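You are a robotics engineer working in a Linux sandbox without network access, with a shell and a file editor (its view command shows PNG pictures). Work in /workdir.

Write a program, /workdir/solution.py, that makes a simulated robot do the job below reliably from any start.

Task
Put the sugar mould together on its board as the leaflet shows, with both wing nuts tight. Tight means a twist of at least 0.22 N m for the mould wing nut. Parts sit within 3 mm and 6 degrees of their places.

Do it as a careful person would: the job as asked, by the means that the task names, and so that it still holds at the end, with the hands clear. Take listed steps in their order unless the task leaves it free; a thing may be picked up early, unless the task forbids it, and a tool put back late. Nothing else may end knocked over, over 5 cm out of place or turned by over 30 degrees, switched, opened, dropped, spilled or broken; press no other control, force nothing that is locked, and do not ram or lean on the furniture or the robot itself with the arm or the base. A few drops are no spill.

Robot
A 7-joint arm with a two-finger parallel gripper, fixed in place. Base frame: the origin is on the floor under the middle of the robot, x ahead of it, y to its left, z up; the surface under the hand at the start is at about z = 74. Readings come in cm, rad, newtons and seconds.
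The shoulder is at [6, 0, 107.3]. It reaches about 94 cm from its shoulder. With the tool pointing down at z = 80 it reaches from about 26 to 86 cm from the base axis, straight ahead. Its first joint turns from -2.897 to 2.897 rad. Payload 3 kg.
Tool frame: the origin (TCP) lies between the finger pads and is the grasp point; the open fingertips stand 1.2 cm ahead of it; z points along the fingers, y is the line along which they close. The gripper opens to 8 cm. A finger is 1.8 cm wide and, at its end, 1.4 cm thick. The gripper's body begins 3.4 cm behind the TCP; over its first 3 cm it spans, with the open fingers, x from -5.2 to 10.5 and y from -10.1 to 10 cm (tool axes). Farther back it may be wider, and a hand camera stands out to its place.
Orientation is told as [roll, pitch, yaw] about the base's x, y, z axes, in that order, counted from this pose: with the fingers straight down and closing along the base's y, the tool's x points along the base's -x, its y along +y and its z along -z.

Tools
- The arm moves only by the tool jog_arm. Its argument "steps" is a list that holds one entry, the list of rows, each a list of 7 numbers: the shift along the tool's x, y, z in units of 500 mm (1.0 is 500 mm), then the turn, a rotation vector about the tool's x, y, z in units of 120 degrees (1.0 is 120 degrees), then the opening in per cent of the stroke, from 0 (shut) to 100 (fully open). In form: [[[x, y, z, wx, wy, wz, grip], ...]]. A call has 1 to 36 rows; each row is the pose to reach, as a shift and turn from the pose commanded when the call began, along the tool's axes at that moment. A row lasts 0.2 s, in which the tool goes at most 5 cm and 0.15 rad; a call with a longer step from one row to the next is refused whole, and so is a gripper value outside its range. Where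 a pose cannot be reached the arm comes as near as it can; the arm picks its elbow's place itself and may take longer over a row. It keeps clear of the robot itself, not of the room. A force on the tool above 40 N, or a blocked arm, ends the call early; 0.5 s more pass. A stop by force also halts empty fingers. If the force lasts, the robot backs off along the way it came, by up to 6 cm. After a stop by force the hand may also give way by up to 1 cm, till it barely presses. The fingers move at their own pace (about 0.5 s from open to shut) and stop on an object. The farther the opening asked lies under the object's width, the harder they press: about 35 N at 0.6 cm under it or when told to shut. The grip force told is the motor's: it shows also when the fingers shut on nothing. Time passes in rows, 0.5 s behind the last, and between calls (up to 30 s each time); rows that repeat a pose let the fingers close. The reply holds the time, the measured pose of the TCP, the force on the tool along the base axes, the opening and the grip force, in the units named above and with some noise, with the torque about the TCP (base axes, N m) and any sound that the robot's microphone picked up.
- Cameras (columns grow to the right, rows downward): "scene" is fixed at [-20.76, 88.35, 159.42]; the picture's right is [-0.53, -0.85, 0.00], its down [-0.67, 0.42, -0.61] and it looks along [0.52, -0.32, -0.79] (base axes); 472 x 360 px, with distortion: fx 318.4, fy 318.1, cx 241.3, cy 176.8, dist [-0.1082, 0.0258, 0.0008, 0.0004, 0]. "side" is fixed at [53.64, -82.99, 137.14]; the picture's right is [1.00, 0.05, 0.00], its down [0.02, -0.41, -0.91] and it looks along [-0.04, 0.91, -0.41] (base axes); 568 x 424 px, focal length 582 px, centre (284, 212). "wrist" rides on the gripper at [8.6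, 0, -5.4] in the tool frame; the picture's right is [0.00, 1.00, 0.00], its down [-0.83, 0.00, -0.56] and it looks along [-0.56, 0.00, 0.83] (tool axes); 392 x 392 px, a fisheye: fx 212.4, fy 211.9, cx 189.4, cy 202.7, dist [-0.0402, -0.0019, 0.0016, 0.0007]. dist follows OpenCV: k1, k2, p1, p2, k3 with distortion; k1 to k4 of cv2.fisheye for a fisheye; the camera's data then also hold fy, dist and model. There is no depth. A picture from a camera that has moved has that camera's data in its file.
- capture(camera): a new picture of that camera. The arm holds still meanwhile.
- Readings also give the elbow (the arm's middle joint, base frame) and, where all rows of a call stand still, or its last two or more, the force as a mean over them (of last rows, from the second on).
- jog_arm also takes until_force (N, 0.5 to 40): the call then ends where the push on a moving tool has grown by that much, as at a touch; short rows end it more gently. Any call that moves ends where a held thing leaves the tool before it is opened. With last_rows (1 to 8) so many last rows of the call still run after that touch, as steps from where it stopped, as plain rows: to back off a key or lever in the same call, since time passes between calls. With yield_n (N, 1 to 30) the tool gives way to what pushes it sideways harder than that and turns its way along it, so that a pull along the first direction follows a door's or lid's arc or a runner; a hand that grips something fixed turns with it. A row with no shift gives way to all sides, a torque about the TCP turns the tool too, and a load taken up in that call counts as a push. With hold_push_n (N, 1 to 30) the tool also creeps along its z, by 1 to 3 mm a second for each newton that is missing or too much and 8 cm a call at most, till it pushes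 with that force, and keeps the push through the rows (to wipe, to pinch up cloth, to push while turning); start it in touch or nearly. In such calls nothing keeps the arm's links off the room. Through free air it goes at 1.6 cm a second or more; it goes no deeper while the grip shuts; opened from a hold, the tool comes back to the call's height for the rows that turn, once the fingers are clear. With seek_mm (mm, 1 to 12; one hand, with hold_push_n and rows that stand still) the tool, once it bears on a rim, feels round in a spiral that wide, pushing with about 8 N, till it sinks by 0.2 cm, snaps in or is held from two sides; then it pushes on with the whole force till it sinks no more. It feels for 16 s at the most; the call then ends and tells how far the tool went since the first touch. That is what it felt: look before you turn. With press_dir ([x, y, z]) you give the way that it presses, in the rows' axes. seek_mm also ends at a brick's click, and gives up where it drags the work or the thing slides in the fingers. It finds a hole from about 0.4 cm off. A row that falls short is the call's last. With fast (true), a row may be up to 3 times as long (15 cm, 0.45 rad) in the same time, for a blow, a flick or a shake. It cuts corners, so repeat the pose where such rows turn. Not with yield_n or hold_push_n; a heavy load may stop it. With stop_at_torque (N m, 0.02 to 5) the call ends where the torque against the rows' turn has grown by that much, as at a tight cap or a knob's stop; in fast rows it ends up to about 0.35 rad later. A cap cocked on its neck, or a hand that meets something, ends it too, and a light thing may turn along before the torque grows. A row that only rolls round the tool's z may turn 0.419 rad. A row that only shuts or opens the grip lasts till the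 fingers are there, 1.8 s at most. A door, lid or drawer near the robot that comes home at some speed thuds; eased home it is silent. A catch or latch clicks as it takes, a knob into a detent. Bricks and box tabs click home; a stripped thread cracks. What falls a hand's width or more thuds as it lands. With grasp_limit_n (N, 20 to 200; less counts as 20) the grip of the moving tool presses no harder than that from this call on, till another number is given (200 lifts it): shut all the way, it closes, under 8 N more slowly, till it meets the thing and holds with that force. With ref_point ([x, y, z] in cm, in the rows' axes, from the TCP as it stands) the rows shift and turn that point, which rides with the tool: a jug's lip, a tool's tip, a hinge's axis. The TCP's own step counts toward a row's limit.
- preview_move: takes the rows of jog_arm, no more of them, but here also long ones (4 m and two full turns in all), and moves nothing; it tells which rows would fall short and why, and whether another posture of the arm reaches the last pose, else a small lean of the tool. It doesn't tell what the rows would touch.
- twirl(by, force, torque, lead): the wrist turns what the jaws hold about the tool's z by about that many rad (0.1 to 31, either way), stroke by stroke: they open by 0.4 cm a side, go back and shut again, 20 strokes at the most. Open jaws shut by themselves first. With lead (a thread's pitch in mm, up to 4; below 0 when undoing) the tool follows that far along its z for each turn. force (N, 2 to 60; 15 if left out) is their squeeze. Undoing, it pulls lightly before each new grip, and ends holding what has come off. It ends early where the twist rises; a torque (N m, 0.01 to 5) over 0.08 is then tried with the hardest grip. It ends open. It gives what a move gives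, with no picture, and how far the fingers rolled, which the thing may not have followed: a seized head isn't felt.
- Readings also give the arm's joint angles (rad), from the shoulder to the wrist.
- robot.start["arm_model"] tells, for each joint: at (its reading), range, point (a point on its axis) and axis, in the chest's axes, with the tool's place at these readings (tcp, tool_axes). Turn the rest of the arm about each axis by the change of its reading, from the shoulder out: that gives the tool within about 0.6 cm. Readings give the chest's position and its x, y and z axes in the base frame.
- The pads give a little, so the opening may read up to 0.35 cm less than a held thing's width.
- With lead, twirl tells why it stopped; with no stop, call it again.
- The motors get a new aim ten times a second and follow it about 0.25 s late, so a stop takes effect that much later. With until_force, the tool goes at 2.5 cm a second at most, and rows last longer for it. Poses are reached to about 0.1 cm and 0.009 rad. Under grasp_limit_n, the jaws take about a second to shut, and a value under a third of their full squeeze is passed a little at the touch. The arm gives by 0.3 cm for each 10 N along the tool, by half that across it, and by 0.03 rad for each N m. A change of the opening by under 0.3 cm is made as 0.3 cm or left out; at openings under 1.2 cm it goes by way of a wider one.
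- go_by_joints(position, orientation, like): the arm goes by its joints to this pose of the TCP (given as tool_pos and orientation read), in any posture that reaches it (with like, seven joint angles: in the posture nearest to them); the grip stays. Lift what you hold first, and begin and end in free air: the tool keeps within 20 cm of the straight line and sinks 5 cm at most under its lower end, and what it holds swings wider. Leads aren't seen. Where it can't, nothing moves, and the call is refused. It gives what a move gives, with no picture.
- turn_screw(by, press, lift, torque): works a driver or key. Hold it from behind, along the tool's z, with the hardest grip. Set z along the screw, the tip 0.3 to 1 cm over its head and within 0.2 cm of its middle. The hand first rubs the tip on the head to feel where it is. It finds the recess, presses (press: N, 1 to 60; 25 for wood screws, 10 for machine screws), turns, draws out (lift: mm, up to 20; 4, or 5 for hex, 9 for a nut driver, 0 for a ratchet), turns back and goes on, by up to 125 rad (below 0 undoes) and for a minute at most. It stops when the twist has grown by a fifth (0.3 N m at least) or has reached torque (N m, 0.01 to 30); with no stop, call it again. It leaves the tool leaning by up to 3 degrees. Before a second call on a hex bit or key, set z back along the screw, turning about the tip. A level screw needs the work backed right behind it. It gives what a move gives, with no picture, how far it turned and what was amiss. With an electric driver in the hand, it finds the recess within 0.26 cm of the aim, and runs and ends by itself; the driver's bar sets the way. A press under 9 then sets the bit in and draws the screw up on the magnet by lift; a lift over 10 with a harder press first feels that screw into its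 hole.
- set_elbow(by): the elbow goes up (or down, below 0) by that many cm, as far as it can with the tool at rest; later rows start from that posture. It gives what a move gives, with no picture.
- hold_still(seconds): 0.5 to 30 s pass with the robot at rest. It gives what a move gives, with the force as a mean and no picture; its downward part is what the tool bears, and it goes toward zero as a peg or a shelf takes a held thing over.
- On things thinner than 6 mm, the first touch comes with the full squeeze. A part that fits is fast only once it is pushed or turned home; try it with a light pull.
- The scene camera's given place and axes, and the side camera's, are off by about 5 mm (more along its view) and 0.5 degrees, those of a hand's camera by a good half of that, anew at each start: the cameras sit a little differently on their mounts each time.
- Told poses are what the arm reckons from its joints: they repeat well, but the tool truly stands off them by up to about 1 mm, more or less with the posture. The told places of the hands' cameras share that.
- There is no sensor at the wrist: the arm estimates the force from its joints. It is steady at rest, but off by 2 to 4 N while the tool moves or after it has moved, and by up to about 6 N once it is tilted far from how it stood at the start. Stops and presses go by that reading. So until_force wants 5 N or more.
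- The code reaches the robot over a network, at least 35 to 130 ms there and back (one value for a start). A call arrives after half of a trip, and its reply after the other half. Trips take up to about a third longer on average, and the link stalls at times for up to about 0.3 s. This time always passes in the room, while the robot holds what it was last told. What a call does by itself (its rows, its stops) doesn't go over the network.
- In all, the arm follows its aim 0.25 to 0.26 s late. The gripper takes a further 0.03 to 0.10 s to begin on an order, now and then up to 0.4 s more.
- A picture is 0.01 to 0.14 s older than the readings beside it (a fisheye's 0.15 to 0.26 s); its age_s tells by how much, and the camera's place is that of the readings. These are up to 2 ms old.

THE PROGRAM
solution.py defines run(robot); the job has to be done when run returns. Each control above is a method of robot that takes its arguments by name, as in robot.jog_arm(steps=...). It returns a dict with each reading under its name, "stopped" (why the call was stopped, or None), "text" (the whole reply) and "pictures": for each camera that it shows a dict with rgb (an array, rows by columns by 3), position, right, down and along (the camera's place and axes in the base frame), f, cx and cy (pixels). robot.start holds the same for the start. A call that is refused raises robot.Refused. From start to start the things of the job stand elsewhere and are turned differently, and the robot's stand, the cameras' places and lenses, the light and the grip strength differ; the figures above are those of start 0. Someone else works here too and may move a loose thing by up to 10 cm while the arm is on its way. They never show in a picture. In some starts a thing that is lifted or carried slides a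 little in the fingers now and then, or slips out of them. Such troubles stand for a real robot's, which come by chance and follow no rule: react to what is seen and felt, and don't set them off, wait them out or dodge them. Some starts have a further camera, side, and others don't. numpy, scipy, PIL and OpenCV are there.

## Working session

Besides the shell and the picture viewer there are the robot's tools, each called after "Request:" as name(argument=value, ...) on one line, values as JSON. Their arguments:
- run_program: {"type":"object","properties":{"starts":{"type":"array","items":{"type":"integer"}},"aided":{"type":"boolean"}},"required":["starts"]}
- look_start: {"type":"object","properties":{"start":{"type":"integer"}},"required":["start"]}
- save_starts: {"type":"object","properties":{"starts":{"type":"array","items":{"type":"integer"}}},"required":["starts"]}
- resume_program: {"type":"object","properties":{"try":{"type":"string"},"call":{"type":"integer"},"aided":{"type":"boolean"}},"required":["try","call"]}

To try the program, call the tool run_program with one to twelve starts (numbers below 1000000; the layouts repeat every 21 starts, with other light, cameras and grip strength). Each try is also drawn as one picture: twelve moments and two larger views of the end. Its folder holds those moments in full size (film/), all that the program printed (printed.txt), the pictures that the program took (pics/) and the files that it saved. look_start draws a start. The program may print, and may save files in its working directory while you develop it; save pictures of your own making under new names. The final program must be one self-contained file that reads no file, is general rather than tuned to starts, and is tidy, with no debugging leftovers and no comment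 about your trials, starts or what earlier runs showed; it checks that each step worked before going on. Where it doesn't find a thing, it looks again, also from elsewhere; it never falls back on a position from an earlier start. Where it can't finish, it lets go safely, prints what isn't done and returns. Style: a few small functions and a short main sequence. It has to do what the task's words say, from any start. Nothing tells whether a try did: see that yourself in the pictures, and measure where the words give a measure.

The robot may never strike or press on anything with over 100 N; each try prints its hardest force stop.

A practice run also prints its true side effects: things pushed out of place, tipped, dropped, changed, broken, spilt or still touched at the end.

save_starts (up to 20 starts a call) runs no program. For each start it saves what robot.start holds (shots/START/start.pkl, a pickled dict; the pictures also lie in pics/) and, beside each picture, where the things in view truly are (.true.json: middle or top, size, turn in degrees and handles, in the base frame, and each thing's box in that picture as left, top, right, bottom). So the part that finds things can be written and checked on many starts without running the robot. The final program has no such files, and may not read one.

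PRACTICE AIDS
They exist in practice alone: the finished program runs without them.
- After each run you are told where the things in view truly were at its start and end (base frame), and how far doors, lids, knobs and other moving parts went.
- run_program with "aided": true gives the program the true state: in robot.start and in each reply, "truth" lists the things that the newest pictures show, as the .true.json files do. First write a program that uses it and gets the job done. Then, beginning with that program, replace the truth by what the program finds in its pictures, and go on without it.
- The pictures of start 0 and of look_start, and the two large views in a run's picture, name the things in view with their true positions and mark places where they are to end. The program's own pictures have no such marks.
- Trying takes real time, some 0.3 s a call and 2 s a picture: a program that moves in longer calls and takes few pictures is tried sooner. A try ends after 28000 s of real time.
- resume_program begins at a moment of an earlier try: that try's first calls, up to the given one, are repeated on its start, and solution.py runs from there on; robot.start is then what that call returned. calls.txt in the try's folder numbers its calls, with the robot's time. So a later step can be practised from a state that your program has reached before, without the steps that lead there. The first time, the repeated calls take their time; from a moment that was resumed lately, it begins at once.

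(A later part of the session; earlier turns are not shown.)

```bash
cd /workdir && cat src/p9_main.py src/dev.py src/xr.py
```

```text
# ---------------------------------------------------------------- the wing nuts

FORK, FORK_OPEN = 2.2, 5.4      # openings that take the hub between the fingers, and that clear the wings
TAKE_UP = 0.73                  # how far the fork turns before it meets the wings
TWIST = 0.45                    # N m, twice what counts as tight


def fork_at(board, nut):
    """The tool's pose with a finger on either side of the hub of a nut (board's frame)."""
    return board @ flat(*nut[:2, 3], heading_of(nut), nut[2, 3] + 1.65) @ FINGERS_DOWN


def stroke(arm):
    """Turns the nut on by its wings, as far as the wrist goes. True if it came tight on the way."""
    arm.set_grip(FORK)
    if arm.roll(arm.joints.high[6] - 0.5 - arm.q[6], 0.14, stop_at_torque=TWIST):
        return False
    for _ in range(3):
        arm.follow([arm.tool @ turn("z", 0.07)] * 5)
        trace("tight", arm.reply["finger_force"], arm.reply["moment"], arm.opening, arm.q[6])
        if arm.reply["finger_force"] > 8 and arm.reply["moment"][2] > TWIST:
            return True
    return False


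def screw_down(arm, bench, nut):
    """Runs a nut down its stud and tightens it. The fingers push on its wings like a fork."""
    seat, arm.grip, tight = NUTS.seats[0][2, 3], FORK_OPEN, False
    forks = [fork_at(bench.board, nut.pose @ turn("z", a)) for a in (0, PI)]
    travel(arm, raised(forks[arm.joints.inverse(forks)[1].argmax()], 3), bench.obstacles())
    for _ in range(24):
        view = arm.look()
        board, nut.pose, share = inspect(view, bench, nut, (0, 0, 0.2, 0, 0, 0.2))
        there = hue(Part(NUTS, board @ nut.pose), [view]) > 0.25
        trace("nut", nut.pose[2, 3] - seat, share)
        if tight or not there:
            break
        tool = fork_at(board, nut.pose)
        back = -(gap(tool, arm.tool)[5] % PI)
        arm.roll(back + PI * np.ceil((arm.joints.low[6] + 0.3 - arm.q[6] - back) / PI))
        arm.move(min(tool, tool @ turn("z", PI), key=lambda T: abs(gap(arm.tool, T)[5])), step=0.5)
        tight = stroke(arm)
        yaw = heading_of(inv(board) @ arm.tool) + TAKE_UP
        nut.pose = flat(*nut.pose[:2, 3], yaw, max(seat, nut.pose[2, 3] - 0.06))
        arm.set_grip(FORK_OPEN)
    let_go(arm, FORK_OPEN)
    if not (there and tight and nut.pose[2, 3] < seat + 0.2):
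        raise Mishap("the wing nut does not come down tight")


# ---------------------------------------------------------------- the job

def best_turn(arm, bench, goal):
    """The goal of a round part, turned about the upright to suit how the part has come to lie in the fingers."""
    kind = arm.held.kind
    goals = np.array([goal @ turn("z", 2 * PI * i / kind.turns) for i in range(kind.turns)])
    costs = effort(arm.joints, goals @ inv(arm.held.pose), [release(kind, arm.opening)] * kind.turns, bench.obstacles())
    if np.isinf(costs.min()):
        raise Mishap("the %s lies too far askew in the fingers" % kind.name)
    return goals[costs.argmin()]


def fetch(arm, bench, kind, seat):
    """Gets a part into the fingers such that it can go to the seat. Gives the seat, turned to suit, and the grip."""
    for _ in range(10):
        part, grip, goal, direct = plan(arm.joints, bench, kind, seat)
        trace("plan", arm, bench, kind, grip, direct)
        if not approach(arm, bench, part, grip):
            continue
        if not grip.width:
            slide(arm, part, grip, goal)
            survey(arm, bench, part)
            continue
        take(arm, bench, part, grip)
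        if direct:
            goal = best_turn(arm, bench, goal) if kind.round else goal
            return raised(inv(bench.board) @ goal, -kind.stops[-1]), grip
        set_down(arm, bench, goal, release(part.kind, grip.width))
    raise Mishap("the %s could not be taken the right way" % kind.name)


def install(arm, bench, kind, seat):
    """Puts one part in its seat and checks that it sits there."""
    part = fell_in = bench.claim(kind, seat)
    if not part:
        seat, grip = fetch(arm, bench, kind, seat)
        set_in(arm, bench, seat)
        let_go(arm, release(kind, grip.width))
        part = Part(kind, raised(seat, kind.stops[-1] * (kind is NUTS)))
    if kind is NUTS:
        screw_down(arm, bench, part)
    elif not sits(arm, bench, part, kind is PEGS or fell_in):
        raise Mishap("the %s does not sit in its place" % kind.name)
    bench.seated.append(part)


def free_hand(arm, bench):
    """Puts what the fingers still hold back, or else on a free spot, and draws them off."""
    opening, held = min(8.0, round(arm.opening + 1.0, 1)), arm.held
    try:
        if held and arm.opening > 0.3:
            spare = [T for spot in bench.free_spots(2) for T in bench.places_at(spot, held, [arm.origin])]
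            places = np.array([arm.origin] + spare)
            costs = effort(arm.joints, places @ inv(held.pose), [opening] * len(places), bench.obstacles())
            return set_down(arm, bench, places[np.argmin(costs - 2 * (np.arange(len(places)) == 0))], opening)
    except Mishap:
        lower(arm, raised(arm.tool, TABLE + 1.5 - arm.tool[2, 3]), force=7)
    let_go(arm, opening)


def fill(arm, bench, kind, seat):
    """Installs a part. After a mishap it frees the hand, looks the table over and tries again."""
    lost = None
    for tries_left in range(7, -1, -1):
        try:
            if lost:
                survey(arm, bench, lost)
            return install(arm, bench, kind, seat)
        except (Mishap, arm.robot.Refused) as mishap:
            trace("mishap", arm, mishap)
            lost = Part(arm.held.kind, arm.tool @ arm.held.pose) if arm.held else Part(kind, shift(*arm.tool[:3, 3]))
            free_hand(arm, bench)
            if not tries_left:
                raise


def assemble(arm, bench):
    """Fills the seats in the leaflet's order."""
    for kind in KINDS:
        for seat in bench.vacant(kind):
            fill(arm, bench, kind, seat)


def run(robot):
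    arm, bench = Arm(robot), Bench()
    try:
        bench.board = find_board(arm)
        survey(arm, bench)
        assemble(arm, bench)
        print("The mould is put together and both wing nuts are tight.")
    except (Mishap, robot.Refused) as mishap:
        left = ["%d x %s" % (len(bench.vacant(kind)), kind.name) for kind in KINDS if bench.vacant(kind)]
        print("Not done, because %s. Still to be fitted: %s." % (mishap, ", ".join(left)))
    arm.move(lifted(arm.tool, TABLE + 30))


# ======== development hooks (not part of the final program)
import pickle, time, builtins
_out = open("log.txt", "w") if __name__ != "solution" else None
def print(*a):
    builtins.print(*a, file=_out, flush=True)
    if str(a[0]).startswith("Not done"): builtins.print(*a)
np.set_printoptions(precision=2, suppress=True, linewidth=200)
LOG = dict(pics=[], fits=[], calls=-1)
_look = Arm.look
def _dev_look(self):
    robot = self.robot
    class R:
        def capture(s, **k): s.r = robot.capture(**k); return s.r
    self.robot = r = R()
    try: v = _look(self)
    finally: self.robot = robot
    LOG['calls'] = LOG.get('calls', 0) + 1
    v.index = len(LOG["pics"]); truth = r.r.get("truth"); pic = r.r["pictures"]["wrist"]
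    pic.update(tool=self.tool, width=self.opening, name="", mount=self.mount, truth=truth, t=self.reply["time_s"], q=self.q)
    LOG["pics"].append({k: x for k, x in pic.items() if k != "rgb"}); return v
Arm.look = _dev_look
import warnings; warnings.simplefilter("ignore")
def six(T): return np.r_[T[:3, 3], Rotation.from_matrix(T[:3, :3]).as_euler("xyz")]
def dump():
    pickle.dump(LOG["pics"], open("pics.pkl", "wb")); pickle.dump({k: v for k, v in LOG.items() if k != "pics"}, open("log.pkl", "wb"))
_fit = fit
SHAPES = dict(BOARD=BOARD, RAIL=RAIL, BLOCK=BLOCK, SLAT=SLAT, COMB=COMB, BAR=BAR, PEG=PEG, NUT=NUT, LEAFLET=LEAFLET)
def fit(shape, T, views, *a, **k):
    U, share = _fit(shape, T, views, *a, **k)
    if len(views) == 1 and hasattr(views[0], "index"):
        by = sys._getframe(1).f_code.co_name; by = sys._getframe(2).f_code.co_name.replace("sight_closely", "approach") if by == "search" else by
        name = ([n for n, s in SHAPES.items() if s is shape] + ["MOULD"])[0]
        LOG["fits"].append(dict(name=name, pic=views[0].index, T0=T, T=U, share=share, by=by))
        g = gap(T, U); print("    #%d %s %s %.2f" % (views[0].index, by, name, share), g[:3], np.round(g[3:] * 1000).astype(int))
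    return U, share
import sys
_note = Arm.note
def _dev_note(self, reply):
    ok = _note(self, reply); LOG["calls"] = LOG.get("calls", 0) + 1
    extra = [l for l in reply["text"].split("\n") if ":" not in l or l.split(":")[0] not in ("time_s", "tool_pos", "orientation", "contact_force", "moment", "gripper_width", "finger_force", "joint angles", "elbow", "chest position", "chest axes", "joints allow a turn about the tool's z of")]
    extra = [l[:200] for l in extra if l.strip() and not l.startswith(('mean force', 'stopped in', 'stops so far', 'taken'))]
    if not ok or extra: print("    !! t=%.1f" % reply["time_s"], str(reply['stopped'])[:70], extra, reply["contact_force"], reply["gripper_width"])
    return ok
Arm.note = _dev_note
_init = Arm.__init__
def _dev_init(self, robot):
    class R:
        def __getattr__(s, k): return getattr(robot, k)
        def go_by_joints(s, **k):
            try: return robot.go_by_joints(**k)
            except robot.Refused as e: print("    NOTE refused", str(e)[:150], np.array(k["position"]), np.array(k["like"])); raise
    _init(self, R())
Arm.__init__ = _dev_init
def keep(arm, bench):
    ix = lambda L: [(KINDS.index(p.kind), p.pose) for p in L]
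    LOG.setdefault("states", []).append(dict(t=arm.reply["time_s"], mount=arm.mount, bias=arm.bias, grip=arm.grip, board=bench.board, others=bench.others, spots=bench.spots, loose=ix(bench.loose), seated=ix(bench.seated))); dump()
def restore(robot, run):
    import glob
    states = [S for f in glob.glob("/workdir/runs/%s*/log.pkl" % run) for S in pickle.load(open(f, "rb")).get("states", [])]
    S = min(states, key=lambda S: abs(S["t"] - robot.start["time_s"])); assert abs(S["t"] - robot.start["time_s"]) < .5
    arm = Arm(robot)
    arm.mount, arm.bias, arm.grip = S["mount"], S["bias"], S["grip"]; arm.note(robot.start); LOG['calls'] = 0
    bench = Bench(); bench.board = S["board"]; bench.others, bench.spots = S["others"], S["spots"]
    bench.loose, bench.seated = ([Part(KINDS[k], T) for k, T in S[n]] for n in ("loose", "seated"))
    return arm, bench
def trace(what, *a):
    if what == "plan":
        arm, bench, kind, grip, direct = a; keep(arm, bench)
        print(kind.name, "cost %.1f" % grip.cost, "t", arm.reply["time_s"], "direct" if direct else "RELAY" if grip.width else "SLIDE", "w", grip.width, grip.opening, grip.hold[:3, 3], grip.hold[:3, 2], "call", LOG["calls"])
    elif what == "mishap":
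        arm, e = a; print("MISHAP", e, arm.reply["time_s"], arm.tool[:3, 3], arm.opening, "call", LOG["calls"]); arm.look()
    elif what == "stock":
        bench, lost = a
        for p in bench.loose:
            if lost and p.kind is lost.kind: print("    stock", p.kind.name, apply(inv(bench.board) @ p.pose, p.kind.shape.middle), "up", p.pose[2, :3])
    else: print("   ", what, *[x * (1, 1, 1, 1e3, 1e3, 1e3) if np.shape(x) == (6,) else "%.2f" % x if np.ndim(x) == 0 else x for x in a])


_run = run
def run(robot):
    try:
        if robot.start["time_s"] < 1: return _run(robot)
        arm, bench = restore(robot, RESUME)
        try: assemble(arm, bench)
        except Mishap as e: builtins.print("NOT DONE", e)
    finally: dump()
RESUME = "049_start102"
```

```bash
cd /workdir && cat src/p0_head.py src/p1_shapes.py
```

```text
"""Assembles the sugar mould: rails, pegs, end blocks, slats, combs, clamp bars, wing nuts.

Lengths are in cm and angles in rad. A pose is a 4 x 4 matrix in the base frame.
"""
import contextlib
import copy
import functools
import itertools
from dataclasses import dataclass, field

import cv2
import numpy as np
from numpy.linalg import inv, norm
from scipy import ndimage
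from scipy.spatial import ConvexHull, cKDTree
from scipy.spatial.transform import Rotation

PI = np.pi
TABLE = 74.0
SHOULDER = np.array([6.0, 0.0, 107.3])
FINGERS_DOWN = np.diag([-1.0, 1.0, -1.0, 1.0])


# ---------------------------------------------------------------- poses

def pose(place=(0, 0, 0), axes=np.eye(3)):
    T = np.eye(4)
    T[:3, :3], T[:3, 3] = axes, place
    return T


def shift(x=0.0, y=0.0, z=0.0):
    return pose((x, y, z))


def turn(axis, angle):
    return pose(axes=Rotation.from_euler(axis, angle).as_matrix())


def nudge(six):
    """The pose given by a shift and a rotation vector."""
    return pose(six[:3], cv2.Rodrigues(np.array(six[3:], float))[0])


def gap(A, B):
    """The shift and rotation vector that lead from pose A to pose B, in A's axes."""
    D = inv(A) @ B
    return np.r_[D[:3, 3], Rotation.from_matrix(D[:3, :3]).as_rotvec()]


def apply(T, points):
    return np.asarray(points) @ T[:3, :3].T + T[:3, 3]


def flat(x, y, yaw=0.0, z=TABLE):
    return shift(x, y, z) @ turn("z", yaw)


def raised(T, by):
    return shift(z=by) @ T


def spun(T, angle, spot=(0, 0, 0)):
    """The pose T, turned about the upright through a spot given in its own frame."""
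    return shift(*apply(T, spot)) @ turn("z", angle) @ shift(*-apply(T, spot)) @ T


def tipped(T, turning, foot):
    """The pose T, turned by a rotation vector about the point foot."""
    return nudge(np.r_[foot, turning]) @ shift(*-foot) @ T


def stands(T):
    """Whether a wooden part at this pose stands on its end."""
    return abs(T[2, 0]) > 0.9


def wrap(angle):
    return (angle + PI) % (2 * PI) - PI


def unit(v):
    return v / (norm(v, axis=-1, keepdims=True) + 1e-12)


def bearing(point):
    return np.arctan2(point[..., 1] - SHOULDER[1], point[..., 0] - SHOULDER[0])


def heading_of(T):
    """Where the pose's x axis points, seen from above."""
    return np.arctan2(T[1, 0], T[0, 0])


def line(poses, step):
    """Poses that lead in even steps from the first pose through the others."""
    path = []
    for A, B in zip(poses, poses[1:]):
        way = gap(A, B)
        n = int(max(norm(way[:3]) / step, norm(way[3:]) / 0.12)) + 1
        path += [A @ nudge(way * (i + 1) / n) for i in range(n)]
    return path


# ---------------------------------------------------------------- shapes

def box(xs, ys, zs):
    return np.array(list(itertools.product(xs, ys, zs)), float)


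def lathe(*rings, x=0.0, y=0.0):
    """A round piece about the z axis; each ring is (radius, height)."""
    a = np.arange(24) * PI / 12
    return np.vstack([np.c_[x + r * np.cos(a), y + r * np.sin(a), np.full(24, z)] for r, z in rings])


def lands(half, notches):
    """What is left of the span -half..half between the notches (middle, width)."""
    cuts = sorted([-half, half] + [m + s * w / 2 for m, w in notches for s in (-1, 1)])
    return list(zip(cuts[::2], cuts[1::2]))


def both(half):
    return -half, half


def mirrored(values):
    return sorted({sign * value for value in values for sign in (-1, 1)})


class Shape:
    """A union of convex pieces, with points sampled along its edges and the rims of its holes."""

    def __init__(self, pieces, holes=(), step=0.25):
        hulls = [ConvexHull(p) for p in pieces]
        self.faces = [np.unique(h.equations.round(6) + 0.0, axis=0) for h in hulls]
        self.corners = np.vstack(pieces)
        self.low, self.high = self.corners.min(0), self.corners.max(0)
        self.middle = (self.low + self.high) / 2
        rows = np.vstack([self.edges(h, step) for h in hulls] + [self.rim(*h) for h in holes])
        p, a, b = rows[:, :3], rows[:, 6:9], rows[:, 9:]
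        buried = self.holds(p + 0.02 * a - 0.01 * b) | self.holds(p + 0.02 * b - 0.01 * a) | self.holds(p + 0.02 * (a + b))
        self.points, self.tangents, self.face_a, self.face_b = np.hsplit(rows[~buried], 4)

    def joined(self, other, T):
        """This shape together with another that lies at T."""
        both_, R = copy.copy(self), T[:3, :3].T
        both_.faces = self.faces + [f @ inv(T) for f in other.faces]
        both_.points = np.vstack([self.points, apply(T, other.points)])
        for name in ("tangents", "face_a", "face_b"):
            setattr(both_, name, np.vstack([getattr(self, name), getattr(other, name) @ R]))
        return both_

    def cloud(self):
        """Points on the edges and faces, for keeping clear of the shape."""
        grid = box(*[np.linspace(a, b, int((b - a) / 1.2) + 2) for a, b in zip(self.low, self.high)])
        return np.vstack([self.points[::2], self.corners, grid[self.distance(grid) < 0.01]])

    def core(self):
        """Points well inside the shape."""
        grid = box(*[np.linspace(a, b, 9) for a, b in zip(self.low, self.high)])
        return grid[self.distance(grid) < -0.1]

    def resting(self, T):
        """The pose, turned like T, in which the shape rests on a level top with its middle over the origin."""
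        T = pose(axes=T[:3, :3])
        return shift(*-apply(T, self.middle)[:2], -apply(T, self.corners)[:, 2].min()) @ T

    @staticmethod
    def edges(hull, step):
        rows = []
        for i, neighbours in enumerate(hull.neighbors):
            for k, j in enumerate(neighbours):
                a, b = hull.equations[i, :3], hull.equations[j, :3]
                if j > i and a @ b < 0.9999:
                    p, q = hull.points[np.delete(hull.simplices[i], k)]
                    n = max(1, round(norm(q - p) / step))
                    rows += [np.r_[p + (q - p) * (m + 0.5) / n, unit(q - p), a, b] for m in range(n)]
        return np.array(rows)

    @staticmethod
    def rim(x, y, z, radius):
        out = np.array([(np.cos(a), np.sin(a), 0) for a in np.arange(16) * PI / 8])
        up = np.tile([0.0, 0.0, 1.0], (16, 1))
        return np.c_[[x, y, z + 0.015] + radius * out, np.cross(up, out), up, -out]

    def holds(self, points):
        return np.any([(points @ f[:, :3].T + f[:, 3]).max(1) < 0 for f in self.faces], axis=0)

    def hides(self, eye, points):
        """Which of the points lie behind this shape, as seen from the eye."""
        hidden = np.zeros(len(points), bool)
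        for f in self.faces:
            start, slope = f[:, :3] @ eye + f[:, 3], (points - eye) @ f[:, :3].T + 1e-12
            cross = -start / slope
            hidden |= np.where(slope < 0, cross, 0).max(1, initial=0) < np.where(slope > 0, cross, 1).min(1, initial=1)
        return hidden

    def distance(self, points):
        """The distance of each point from the shape (about; below zero inside)."""
        return np.min([(points @ f[:, :3].T + f[:, 3]).max(1) for f in self.faces], axis=0)


def hand_pieces(opening):
    """The gripper's convex pieces in the tool frame: two fingers, body, boxes, the arm's last link."""
    pieces = []
    for s in (-1, 1):
        def slab(y0, y1, z):
            return box(both(1.0), (s * (opening / 2 + y0), s * (opening / 2 + y1)), [z])
        pieces += [np.vstack([slab(0, 1.45, 1.15), slab(0, 1.45, -0.85)]),
                   np.vstack([slab(0.8, 1.5, -0.85), slab(1.7, 2.6, -2.5)]),
                   np.vstack([slab(0.9, 2.6, -2.5), slab(0.9, 2.6, -3.6)])]
    body = np.vstack([box(both(x), both(10.3), [z]) for x, z in ((1.9, -3.4), (2.6, -5.5), (3.2, -11.5))])
    return pieces + [body, box((-5.3, -2.6), both(2.5), (-8.6, -4.6)), box((7.9, 11.1), both(1.5), (-8.6, -5.1)),
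                     lathe((4.6, -11.0), (5.2, -16.0), (5.2, -27.5))]


@functools.lru_cache(None)
def hand(opening):
    """The fingers and the rest of the gripper, as two shapes."""
    pieces = hand_pieces(opening)
    return Shape(pieces[:6], step=50), Shape(pieces[6:], step=50)


# Each part has its origin under its middle, with x along its length. A peg's origin is under its head.
DECK, GROOVE, STUD_TOP = 2.4, 2.0, 7.6        # heights over the table: board's top, grooves' floor, studs' tips
RAIL_Y, STUD_X, PEG_X, COMB_Y = 7.9, 13.4, 6.3, 2.4
SLAT_XS = (-8.4, -4.2, 0.0, 4.2, 8.4)

BOARD = Shape([box(both(17.0), both(10.5), (0, GROOVE))]
              + [box(both(17.0), ys, (GROOVE, DECK)) for ys in lands(10.5, [(y, 2.38) for y in both(RAIL_Y)])]
              + [box((s * 15.7, s * 17.0), (y - 1.19, y + 1.19), (GROOVE, DECK)) for s in (-1, 1) for y in both(RAIL_Y)],
              [(x, y, GROOVE, 0.47) for x in both(PEG_X) for y in both(RAIL_Y)], step=0.4)
STUDS = Shape([lathe((0.4, DECK), (0.4, STUD_TOP), x=x) for x in both(STUD_X)])
RAIL = Shape([box(both(15.6), (-1.1, 0.5), (0, 3.2))]
             + [box(xs, (0.5, 1.1), (0, 3.2))
                for xs in lands(15.6, [(x, 0.95) for x in SLAT_XS] + [(x, 2.55) for x in both(STUD_X)])],
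             [(x, 0, 3.2, 0.5) for x in both(PEG_X)])
BLOCK = Shape([box(both(7.325), (-1.2, 0.52), (0, 2.8))]
              + [box(xs, (0.52, 1.2), (0, 2.8)) for xs in lands(7.325, [(x, 1.0) for x in both(COMB_Y)])],
              [(0, 0, 2.8, 0.53)])
SLAT = Shape([box(both(7.325), both(0.395), (0, 1.35))]
             + [box(xs, both(0.395), (1.35, 2.8)) for xs in lands(7.325, [(x, 1.0) for x in both(COMB_Y)])])
COMB = Shape([box(both(12.8), both(0.395), (1.45, 2.8))]
             + [box(xs, both(0.395), (0, 1.45)) for xs in lands(12.8, [(x, 1.0) for x in SLAT_XS])])
BAR = Shape([box(both(9.9), both(1.3), (0.8, 2.0))] + [box((s * 9.15, s * 9.9), both(1.3), (0, 0.8)) for s in (-1, 1)],
            [(0, 0, 2.0, 0.54)])
PEG = Shape([lathe((0.9, 0), (0.9, 1.6)), lathe((0.44, 0), (0.44, -4.0), (0.26, -4.33))], step=0.15)
WING = ((0.75, 0.3), (1.93, 0.95), (2.1, 1.65), (1.93, 2.22), (1.3, 2.22), (0.75, 1.15))
FACET = 0.245                                 # gripped this much askew, the wing tips lie flat on the pads
NUT = Shape([lathe((0.8, 0), (0.8, 1.2))]
            + [np.array([(s * x, y, z) for x, z in WING for y in both(0.15)]) for s in (-1, 1)], step=0.15)
LEAFLET = Shape([box(both(21.0), (0, 29.7), (-0.3, 0))], step=0.5)       # leans back; origin at its lower edge
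LEAFLET_FOOT = Shape([box(both(21.0), both(1.0), (0, 0.5))])
PEG_STAND = Shape([box(both(4.0), both(4.0), (0, 2.4))])
ROBOT_FOOT = lathe(*[(11.0, z) for z in np.arange(TABLE, 120, 3.0)], x=SHOULDER[0])


@dataclass(eq=False)
class Kind:
    """A kind of part. slack holds six freedoms in the base's axes, slide in the part's own."""
    name: str
    shape: Shape
    colour: str
    seats: list                 # its places in the board's frame
    turns: int                  # in how many ways, turned about the upright, it fits a place
    stops: tuple                # heights over its seat where it is lined up, and the last one, where it is let go
    rests: list                 # how it can be turned when it lies loose; the usual way comes first
    slack: tuple = (0.5, 0.5, 0.1, 0.005, 0.005, 0.05)      # how far a coarse sighting may be off
    slide: tuple = (0.5, 0.1, 0.2, 0.02, 0.08, 0.015)       # how far it may be off in the fingers

    @property
    def round(self):
        return self.turns > 2

    @property
    def thin(self):
        return self.shape in (SLAT, COMB)


SIDES = [turn("x", n * PI / 2) for n in range(4)]
ROLLS = [turn("zx", (n * PI / 10, PI / 2)) for n in (0, -1, 1)]        # a lying nut rolls onto a facet of its hub
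NOD = 0.55                                                             # or tips by this much onto its wings

RAILS = Kind("side rail", RAIL, "brown", [flat(0, RAIL_Y, PI, GROOVE), flat(0, -RAIL_Y, 0, GROOVE)], 1, (1.4, 0), SIDES)
PEGS = Kind("locking peg", PEG, "yellow", [shift(x, y, 5.2) for y in (RAIL_Y, -RAIL_Y) for x in both(PEG_X)], 24, (5.2, 3.0),
            [turn("x", 1.462), SIDES[2]], (0.5, 0.5, 0.04, 0.01, 0.01, 0.2), (0.1, 0.15, 0.15, 0.05, 0.02, 0))
BLOCKS = Kind("end block", BLOCK, "rust", [flat(s * STUD_X, 0, s * PI / 2, DECK) for s in (-1, 1)], 1, (6.0, 3.5, 0), SIDES)
SLATS = Kind("cross slat", SLAT, "beech", [flat(x, 0, PI / 2, DECK) for x in SLAT_XS], 2, (3.6, 0), SIDES[:3])
COMBS = Kind("long comb", COMB, "rust", [shift(0, y, DECK) for y in both(COMB_Y)], 2, (3.6, 0), SIDES[:3])
BARS = Kind("clamp bar", BAR, "red", [flat(x, 0, PI / 2, 4.4) for x in both(STUD_X)], 2, (3.3, 0), SIDES[:3])
NUTS = Kind("wing nut", NUT, "yellow", [shift(x, 0, 6.4) for x in both(STUD_X)], 24, (2.0, 0.8),
            ROLLS + [turn("x", PI / 2 + NOD), SIDES[0]], (0.5, 0.5, 0.04, 0.07, 0.07, 0.2), (0.15, 0.2, 0.15, 0.12, 0.06, 0.06))
KINDS = (RAILS, PEGS, BLOCKS, SLATS, COMBS, BARS, NUTS)


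@dataclass(eq=False)
class Part:
    kind: Kind
    pose: np.ndarray

    @property
    def cloud(self):
        return apply(self.pose, self.kind.shape.cloud)

    @property
    def foot(self):
        """The point under its middle, level with its lowest corner."""
        return np.r_[apply(self.pose, self.kind.shape.middle)[:2], self.cloud[:, 2].min()]

    def settlings(self):
        """Its pose, and those into which it may have rolled or tipped."""
        T, axis, down = self.pose, self.pose[:3, 2], np.array([0, 0, -0.8])
        if self.kind is not NUTS:
            return [T] + [tipped(T, lean * axis, self.foot) for lean in both(0.055) if self.kind.thin and stands(T)]
        rolled = [tipped(T, n * PI / 10 * axis, T[:3, 3] + down) for n in (0, -1, 1)]
        nod = NOD * unit(np.cross(axis, down)) * np.sign(axis[2] + NOD / 2)
        return rolled + [tipped(U, nod, apply(U, (0, 0, 1.2)) + down) for U in rolled]

    def overlaps(self, other):
        return np.mean(other.kind.shape.distance(apply(inv(other.pose), self.cloud)) < 0.1) > 0.25
```

```bash
cd /workdir && cat src/p2_fit.py src/p3_find.py src/p4_arm.py
```

```text
# ---------------------------------------------------------------- pictures and fitting

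# log(red / green), log(green / blue) and log(brightness), each counted from the table's
TINTS = {"table": (0, 0, 0), "brown": (0.41, -0.04, -0.15), "rust": (0.72, 0.09, 0.15), "red": (1.03, -0.11, 0.35),
         "beech": (0.44, 0.2, 0.65), "yellow": (0.42, 0.56, 0.5), "deck": (0.34, 0.02, 0.45), "pale": (0.22, -0.06, 0.8)}
GROUND = ("table", "deck", "pale")
WRIST_CAMERA = shift(8.62, 0, -5.41) @ turn("xz", (-0.597, PI / 2))       # as it is told, in the tool frame


class View:
    """One picture with its camera. The wrist camera's needs the jaws' opening; mount corrects its told pose."""

    def __init__(self, picture, opening=None, mount=np.eye(4)):
        self.rgb = picture["rgb"].astype(np.float32)
        self.told = pose(picture["position"], np.c_[picture["right"], picture["down"], picture["along"]])
        self.focal = np.array([picture["f"], picture.get("fy", picture["f"])])
        self.centre = np.array([picture["cx"], picture["cy"]])
        self.dist = np.r_[picture.get("dist", []), np.zeros(5)]
        self.fisheye = picture.get("model") == "fisheye"
        self.tool, self.mount = self.told @ inv(WRIST_CAMERA), mount
        self.hand = None if opening is None else Shape(hand_pieces(opening)[:7], step=50)

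    @property
    def camera(self):
        return self.told @ self.mount

    def pixels(self, seen):
        """Pixel positions of points given in the camera's axes."""
        k, r = self.dist, np.hypot(seen[..., 0], seen[..., 1]) + 1e-9
        if self.fisheye:
            a = np.arctan2(r, seen[..., 2])
            bent = a * (1 + np.polyval([k[3], k[2], k[1], k[0], 0], a * a))
        else:
            a = np.minimum(r / np.maximum(seen[..., 2], 1e-3), 1.5)
            bent = a * (1 + np.polyval([k[4], k[1], k[0], 0], a * a))
        return self.centre + self.focal * seen[..., :2] * (bent / r)[..., None]

    def project(self, points):
        return self.pixels(apply(inv(self.camera), points))

    @staticmethod
    def sample(px, image, how=cv2.INTER_LINEAR):
        return cv2.remap(image, px.astype(np.float32), None, how)

    def colours(self):
        """For each of the known colours, a picture of how likely each pixel is to have it."""
        red, green, blue = np.log(cv2.GaussianBlur(self.rgb, (0, 0), 0.7) + 6).transpose(2, 0, 1)
        tint = np.dstack([red - green, green - blue, (red + green + blue) / 3])
        lit = tint[(tint[..., 2] > 3) & (tint[..., 1] > 0)]
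        tint -= np.median(lit[lit[:, 0] < np.percentile(lit[:, 0], 5) + 0.08], axis=0)
        odds = {name: 1 / (1 + (((tint - t) / (0.07, 0.06, 0.5)) ** 2).sum(2)) ** 4 for name, t in TINTS.items()}
        total = sum(odds.values())
        return {name: (o / total).astype(np.float32) for name, o in odds.items()}

    def shows(self, points):
        """Which points (base frame) lie inside the picture and not behind the gripper."""
        px = self.project(points)
        inside = ((px > 4) & (px < np.array(self.rgb.shape[1::-1]) - 5)).all(1)
        if self.fisheye:
            inside &= norm(px - self.centre, axis=1) < 0.93 * self.focal[0]
        if self.hand:
            to_tool = inv(self.tool)
            inside &= ~self.hand.hides(apply(to_tool, self.camera[:3, 3]), apply(to_tool, points))
        return inside


def in_sight(view, points, others):
    """Which of the points the view shows, in front of the others: (shape, pose)."""
    clear = view.shows(points)
    for other, U in others:
        clear &= ~other.hides(apply(inv(U), view.camera[:3, 3]), apply(inv(U), points))
    return clear


def hue(part, views, others=()):
    """How much of the part's colour the views show where it is thought to be."""
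    core = apply(part.pose, part.kind.shape.core)
    odds = [v.sample(v.project(core[None]), v.colours[part.kind.colour])[0][in_sight(v, core, others)] for v in views]
    return sum(map(np.sum, odds)) / max(sum(map(len, odds)), 1)


def outline(view, shape, T, others=(), outer=False):
    """Indices of the shape's edge points that the view shows, if the shape lies at T. outer: its silhouette only."""
    eye = apply(inv(T), view.camera[:3, 3])
    sight = unit(eye - shape.points)
    a, b = (sight * shape.face_a).sum(1), (sight * shape.face_b).sum(1)
    crease = ((shape.face_a * shape.face_b).sum(1) < 0.6) & (a > 0)
    index = np.flatnonzero((a * b < 0) | (crease & (not outer)))
    lifted = shape.points[index] + 0.02 * (shape.face_a[index] + shape.face_b[index])
    return index[in_sight(view, apply(T, lifted), others) & ~shape.hides(eye, lifted - 50 * outer * sight[index])]


def find_edges(view, shape, T, index, reach, ground=()):
    """Looks across each edge, within reach (cm), for the sharpest change of colour or for where the ground begins.

    Gives the edge points, the picture's normals there, the pixels found and the contrast.
    """
    points = shape.points[index]
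    px = view.project(apply(T, points))
    along = unit(view.project(apply(T, points + 0.02 * shape.tangents[index])) - px)
    across = along[:, ::-1] * [1, -1]
    outward = view.project(apply(T, points + 0.02 * (shape.face_a + shape.face_b)[index])) - px
    across[(across * outward).sum(1) < 0] *= -1
    span = np.clip(reach * view.focal[0] / norm(apply(T, points) - view.camera[:3, 3], axis=1), 1.6, 20)
    steps = np.arange(-np.ceil(span.max()) - 2, np.ceil(span.max()) + 2.1, 0.5)
    ray = px[:, None] + steps[:, None] * across[:, None]
    image = sum(view.colours[colour] for colour in ground) if ground else view.rgb
    profile = sum(view.sample(ray + s * along[:, None], image, cv2.INTER_CUBIC) for s in (-0.8, 0, 0.8)) / 3
    slope = ndimage.gaussian_filter1d(profile, 1.2, axis=1, order=1) * 2
    if ground:
        slope = slope * (slope > 0.1)
    else:
        slope = np.sqrt((slope ** 2).sum(2) + 3 * ((slope - slope.mean(2, keepdims=True)) ** 2).sum(2))
        slope /= profile.mean((1, 2))[:, None] + 15
    peak = (slope >= np.roll(slope, 1, 1)) & (slope > np.roll(slope, -1, 1)) & (abs(steps) <= span[:, None])
    merit = np.sqrt(slope) * peak * np.exp(-0.7 * (steps / span[:, None]) ** 2)
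    best, rows = merit.argmax(1).clip(1, len(steps) - 2), np.arange(len(px))
    left, top, right = (slope[rows, best + d] for d in (-1, 0, 1))
    offset = steps[best] + 0.25 * ((left - right) / (left - 2 * top + right - 1e-9)).clip(-1, 1)
    contrast = top * (merit.max(1) > 0)
    pairs = cKDTree(px).query_pairs(6, output_type="ndarray")
    i, j = np.r_[pairs, pairs[:, ::-1]].T
    apart = abs(((px[j] - px[i]) * across[i]).sum(1))
    contrast[i[(apart > 0.5) & (apart < 2.2) & (abs((along[i] * along[j]).sum(1)) > 0.97)]] *= 0.2
    return points, across, px + offset[:, None] * across, contrast


def fit(shape, T, views, spread, reaches=(0.3, 0.15, 0.06), others=(), ground=(), level=False, mount_spread=(0,) * 6):
    """Moves the shape from pose T till its edges lie on those in the views. Gives the pose and the share that do.

    spread is how far each of the six freedoms may be off, in the shape's axes or, with level, in the base's. With
    ground, the longer reaches look for the silhouette against these colours. With mount_spread the views' camera
    mount is fitted too.
    """
    spread, state, mounts = np.r_[spread, mount_spread], np.zeros(12), [view.mount for view in views]
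    free, pivot = np.flatnonzero(spread), shift(*apply(T, shape.middle)) if level else T
    rest = inv(pivot) @ T

    def misses(state):
        placed, moved = pivot @ nudge(state[:6]) @ rest, nudge(state[6:])
        return np.concatenate([((view.pixels(apply(inv(view.told @ mount @ moved) @ placed, p)) - px) * n).sum(1)
                               for view, mount, (p, n, px, _) in found])

    for reach in reaches:
        placed, found, against = pivot @ nudge(state[:6]) @ rest, [], ground if reach > 0.35 else ()
        for view, mount in zip(views, mounts):
            index = outline(view, shape, placed, others, bool(against))
            if len(index) > 5:
                found.append((view, mount, find_edges(view, shape, placed, index, reach, against)))
        if not found:
            return T, 0.0
        contrast = np.concatenate([edges[3] for _, _, edges in found])
        trust = np.clip(contrast / 0.25, 0, 1) ** 2
        for _ in range(4):
            miss = misses(state)
            J = np.array([misses(state + 1e-4 * np.eye(12)[k]) - miss for k in free]).T / 1e-4
            scale = max(0.3, 4 * reach, 1.2 * np.median(abs(miss[trust >= min(0.1, trust.max())])))
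            weight = trust / (1 + (miss / (1.5 * scale)) ** 2) ** 2 / (3 * scale) ** 2
            H = J.T @ (J * weight[:, None]) + np.diag(spread[free] ** -2.0)
            state[free] -= np.linalg.solve(H, J.T @ (weight * miss) + state[free] / spread[free] ** 2)
        for view, mount in zip(views, mounts):
            view.mount = mount @ nudge(state[6:])
    return pivot @ nudge(state[:6]) @ rest, np.mean((abs(misses(state)) < 0.7) & (contrast > 0.05))


def search(shape, guesses, enough, *options):
    """Fits from one guess after the other till a share is enough. A later fit has to be clearly better to count."""
    T, share = fit(shape, guesses[0], *options)
    for guess in guesses[1:]:
        if share < enough:
            T, share = max((T, share), fit(shape, guess, *options), key=lambda f: f[1] + 0.05 * (f[0] is T))
    return T, share


# ---------------------------------------------------------------- finding things

class Chart:
    """A map of a patch of the table, seen from above; xs and ys are its limits in the given frame."""

    def __init__(self, views, frame, xs, ys, cell=0.2):
        self.views, self.frame, self.cell = views, frame, cell
        self.x, self.y = np.meshgrid(*[low + cell * np.arange(5 * round((high - low) / cell / 5)) for low, high in (xs, ys)])
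        self.free = np.ones(self.x.shape, bool)         # the cells where things are to be looked for

    def cells(self, height):
        return apply(self.frame, np.dstack([self.x, self.y, np.full_like(self.x, height)]))

    def paint(self, colours, height):
        """How well the views agree that each cell has one of these colours at this height. Steep views count most."""
        coarse, agree, weights = self.cells(height)[2::5, 2::5], 0, 1e-4
        for view in self.views:
            seen = ndimage.minimum_filter(view.shows(coarse.reshape(-1, 3)).reshape(coarse.shape[:2]), 3)
            steep = unit(view.camera[:3, 3] - coarse)[..., 2].clip(0)
            px, weight = (cv2.resize(a.astype(np.float32), None, fx=5, fy=5) for a in (view.project(coarse), seen * steep ** 6))
            agree = agree + weight * np.log1p(6 * view.sample(px, sum(view.colours[c] for c in colours)))
            weights = weights + weight
        return np.expm1(agree / weights) / 6

    def match(self, painted, shape, rest, count, rim=1.3):
        """The places where the resting shape's outline best fits the paint, as (score, pose)."""
        reach = int((norm(shape.corners, axis=1).max() + rim) / self.cell) + 1
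        spots = np.dstack(np.meshgrid(*[np.arange(-reach, reach + 1) * self.cell] * 2, 0.0))
        inside = shape.hides(apply(inv(rest), (0, 0, 1e4)), apply(inv(rest), spots.reshape(-1, 3)))
        inside = inside.reshape(spots.shape[:2])
        away = ndimage.distance_transform_edt(~inside) * self.cell
        around = (away > 0.25) & (away < rim)
        stencil = (inside / inside.sum() - around / around.sum()).astype(np.float32)
        best, yaws = np.full_like(painted, -1), np.zeros_like(painted)
        for yaw in np.arange(0, 2 * PI, 2.5 / reach):
            turning = cv2.getRotationMatrix2D((reach, reach), -np.degrees(yaw), 1)
            score = cv2.filter2D(painted, -1, cv2.warpAffine(stencil, turning, stencil.shape))
            yaws[score > best], best = yaw, np.maximum(best, score)
        peaks = np.argwhere(best == ndimage.maximum_filter(best, int(3 / self.cell)))
        peaks = sorted(map(tuple, peaks), key=lambda p: -best[p])[:count]
        return [(best[p], self.frame @ flat(self.x[p], self.y[p], yaws[p], 0) @ rest) for p in peaks]


def near(views, T, radius=30):
    return [v for v in views if norm(v.camera[:2, 3] - T[:2, 3]) < radius] or views


def pin_down(kind, T, views, others, askew):
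    """Fits a part that was coarsely sighted at T, also turned end for end. Gives (pose, share)."""
    slack = (0.7, 0.7, 0.7, 0.15 if kind.round else 0.03, 0.15, 0.15) if askew else kind.slack
    turned = [] if kind.turns == 2 and T[2, 2] > 0.9 else [spun(T, PI, kind.shape.middle)]
    fits = [fit(kind.shape, U, near(views, T), slack, (1.0, 0.5, 0.2, 0.08), others, GROUND, not askew) for U in [T] + turned]
    return max(fits, key=lambda f: f[1])


def find_leaflet(chart):
    """The leaflet, by its lower edge behind the board."""
    paper = chart.paint(["pale", "deck"], 0.2) * (chart.y > 12) * (abs(chart.x) < 45)
    T = chart.match(paper, LEAFLET_FOOT, shift(), 1, rim=2.5)[0][1]
    if T[:3, 1] @ chart.frame[:3, 1] < 0:
        T = T @ turn("z", PI)
    T = T @ shift(0, -1.0, 0.2) @ turn("x", PI / 3)
    return fit(LEAFLET, T, chart.views, (1, 0.5, 0.5, 0.05, 0.03, 0.03), (1.5, 0.8, 0.4, 0.15), ground=["table"])[0]


def sight_parts(chart, free, kind, rest, level, count):
    """The places where parts of this kind may lie, turned like rest, on a top at this level: (score, pose)."""
    rest = kind.shape.resting(rest)
    top = min(apply(rest, kind.shape.corners)[:, 2].max(), 0.9 if kind.round else 9)
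    painted = chart.paint([kind.colour], level + top) * free
    return [(score, raised(T, level)) for score, T in chart.match(painted, kind.shape, rest, count) if score > 0.25]


# ---------------------------------------------------------------- the arm

class Joints:
    """The arm's kinematics, for many postures at once."""

    def __init__(self, start):
        model, chest = start["arm_model"], pose(start["chest position"], np.transpose(start["chest axes"]))
        self.at, self.tool = np.array(model["at"]), chest @ pose(model["tcp"], np.transpose(model["tool_axes"]))
        self.low, self.high = np.transpose(model["range"])
        self.points, self.axes = apply(chest, model["point"]), unit(np.array(model["axis"]) @ chest[:3, :3].T)

    def forward(self, q):
        """The tool's pose, a point on each joint's axis, and the axes."""
        T, points, axes = np.tile(np.eye(4), (len(q), 1, 1)), [], []
        for angle, point, axis in zip((q - self.at).T, self.points, self.axes):
            points.append(T[:, :3, :3] @ point + T[:, :3, 3])
            axes.append(T[:, :3, :3] @ axis)
            step = np.tile(np.eye(4), (len(q), 1, 1))
            step[:, :3, :3] = Rotation.from_rotvec(np.outer(angle, axis)).as_matrix()
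            step[:, :3, 3] = point - step[:, :3, :3] @ point
            T = T @ step
        return T @ self.tool, np.stack(points, 1), np.stack(axes, 1)

    def inverse(self, tools, seeds=None):
        """Elbow-up postures for these tool poses, and how far each keeps from the arm's limits (below 0: none)."""
        tools = np.array(tools)
        if seeds is None:
            azimuth = bearing(tools[:, :3, 3])
            heading = np.arctan2(tools[:, 1, 1] - tools[:, 1, 0], tools[:, 0, 1] - tools[:, 0, 0]) - PI / 4
            middle = (self.low[6] + self.high[6]) / 2
            seeds = np.tile([0, 0.3, 0, 1.8, 0, 1.1, 0], (len(tools), 1))
            seeds[:, 0], seeds[:, 6] = azimuth, middle + wrap(azimuth - heading - middle)
        q, ease = np.array(seeds), np.array([1, 1, 0.1, 1, 1, 1, 1])
        for _ in range(30):
            T, points, axes = self.forward(q)
            twist = Rotation.from_matrix(tools[:, :3, :3] @ T[:, :3, :3].transpose(0, 2, 1)).as_rotvec()
            miss = np.c_[tools[:, :3, 3] - T[:, :3, 3], 20 * twist]
            J = np.dstack([np.cross(axes, T[:, None, :3, 3] - points), 20 * axes]) * ease[:, None]
            step = (J @ np.linalg.solve(J.transpose(0, 2, 1) @ J + np.eye(6), miss[..., None]))[..., 0] * ease
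            q = np.clip(q + step / np.maximum(1, abs(step).max(1, keepdims=True) / 0.4), self.low, self.high)
        margin = np.minimum(q - self.low, self.high - q)
        margin[:, 3] = np.minimum(margin[:, 3], q[:, 3] - 0.47)
        return q, np.where(norm(miss, axis=1) < 0.1, margin.min(1), -1.0)


class Arm:
    """Moves the robot and keeps what it last told."""

    def __init__(self, robot):
        self.robot, self.mount, self.bias, self.grip = robot, np.eye(4), np.zeros(3), 8.0
        self.held = None                    # the part in the fingers, in the tool's frame
        self.origin = None                  # where it was taken from
        self.note(robot.start)
        self.joints = Joints(robot.start)

    def note(self, reply):
        self.reply, self.opening, self.q = reply, reply["gripper_width"], np.array(reply["joint angles"])
        self.tool = shift(*reply["tool_pos"] + self.bias) @ turn("xyz", reply["orientation"]) @ FINGERS_DOWN
        return not reply["stopped"] and "out of reach" not in reply["text"]

    def follow(self, path, **options):
        """Goes through the poses, one to a row. False if the arm was stopped or fell short."""
        for first in range(0, len(path), 36):
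            steps = [gap(self.tool, T) for T in path[first:first + 36]]
            rows = [[*s[:3] / 50, *s[3:] / np.radians(120), self.grip / 0.08] for s in steps]
            if not self.note(self.robot.jog_arm(steps=[np.array(rows).tolist()], **options)):
                return False
        return True

    def move(self, *poses, step=2.5, **options):
        """Goes in straight lines through the poses and comes to rest."""
        return self.follow(line([self.tool, *poses], step) + [poses[-1]], **options)

    def swing(self, postures, end):
        """Goes by the joints through the postures to the end pose, in stages as short as it takes."""
        T, half = end @ FINGERS_DOWN, len(postures) // 2
        if abs(postures[-1] - postures[0]).max() < 1.8:
            with contextlib.suppress(self.robot.Refused):
                return self.note(self.robot.go_by_joints(
                    position=(T[:3, 3] - self.bias).tolist(), like=postures[-1].tolist(),
                    orientation=Rotation.from_matrix(T[:3, :3]).as_euler("xyz").tolist()))
        if half < 2:
            return self.move(end)
        return self.swing(postures[:half + 1], self.joints.forward(postures)[0][half]) and self.swing(postures[half:], end)

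    def roll(self, angle, step=0.4, **options):
        """Turns about the tool's z."""
        turns = np.linspace(0, angle, int(abs(angle) / step) + 2)[1:]
        return self.follow([self.tool @ turn("z", a) for a in turns], **options)

        self.grip = opening
        return self.follow([self.tool] * 4)

    def settle(self, goal, spot):
        """Brings a spot (tool frame) close to where the goal has it: the motors take their aim in coarse steps."""
        self.move(goal, step=1.0)
        for slack in np.linspace(0.02, 0.06, 9):
            miss = apply(goal, spot) - apply(self.tool, spot)
            yaw = Rotation.from_matrix(goal[:3, :3] @ self.tool[:3, :3].T).as_rotvec()[2]
            if norm(miss[:2]) < slack and abs(yaw) < 0.005:
                break
            self.move(shift(*miss) @ spun(self.tool, yaw * (abs(yaw) >= 0.005), spot))

    def look(self):
        """Takes a picture. Its camera's pose also tells the tool's more exactly than the readings do."""
        view = View(self.robot.capture(camera="wrist")["pictures"]["wrist"], self.opening, self.mount)
        self.tool, self.bias = view.tool, self.bias + (view.tool - self.tool)[:3, 3]
        return view
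```

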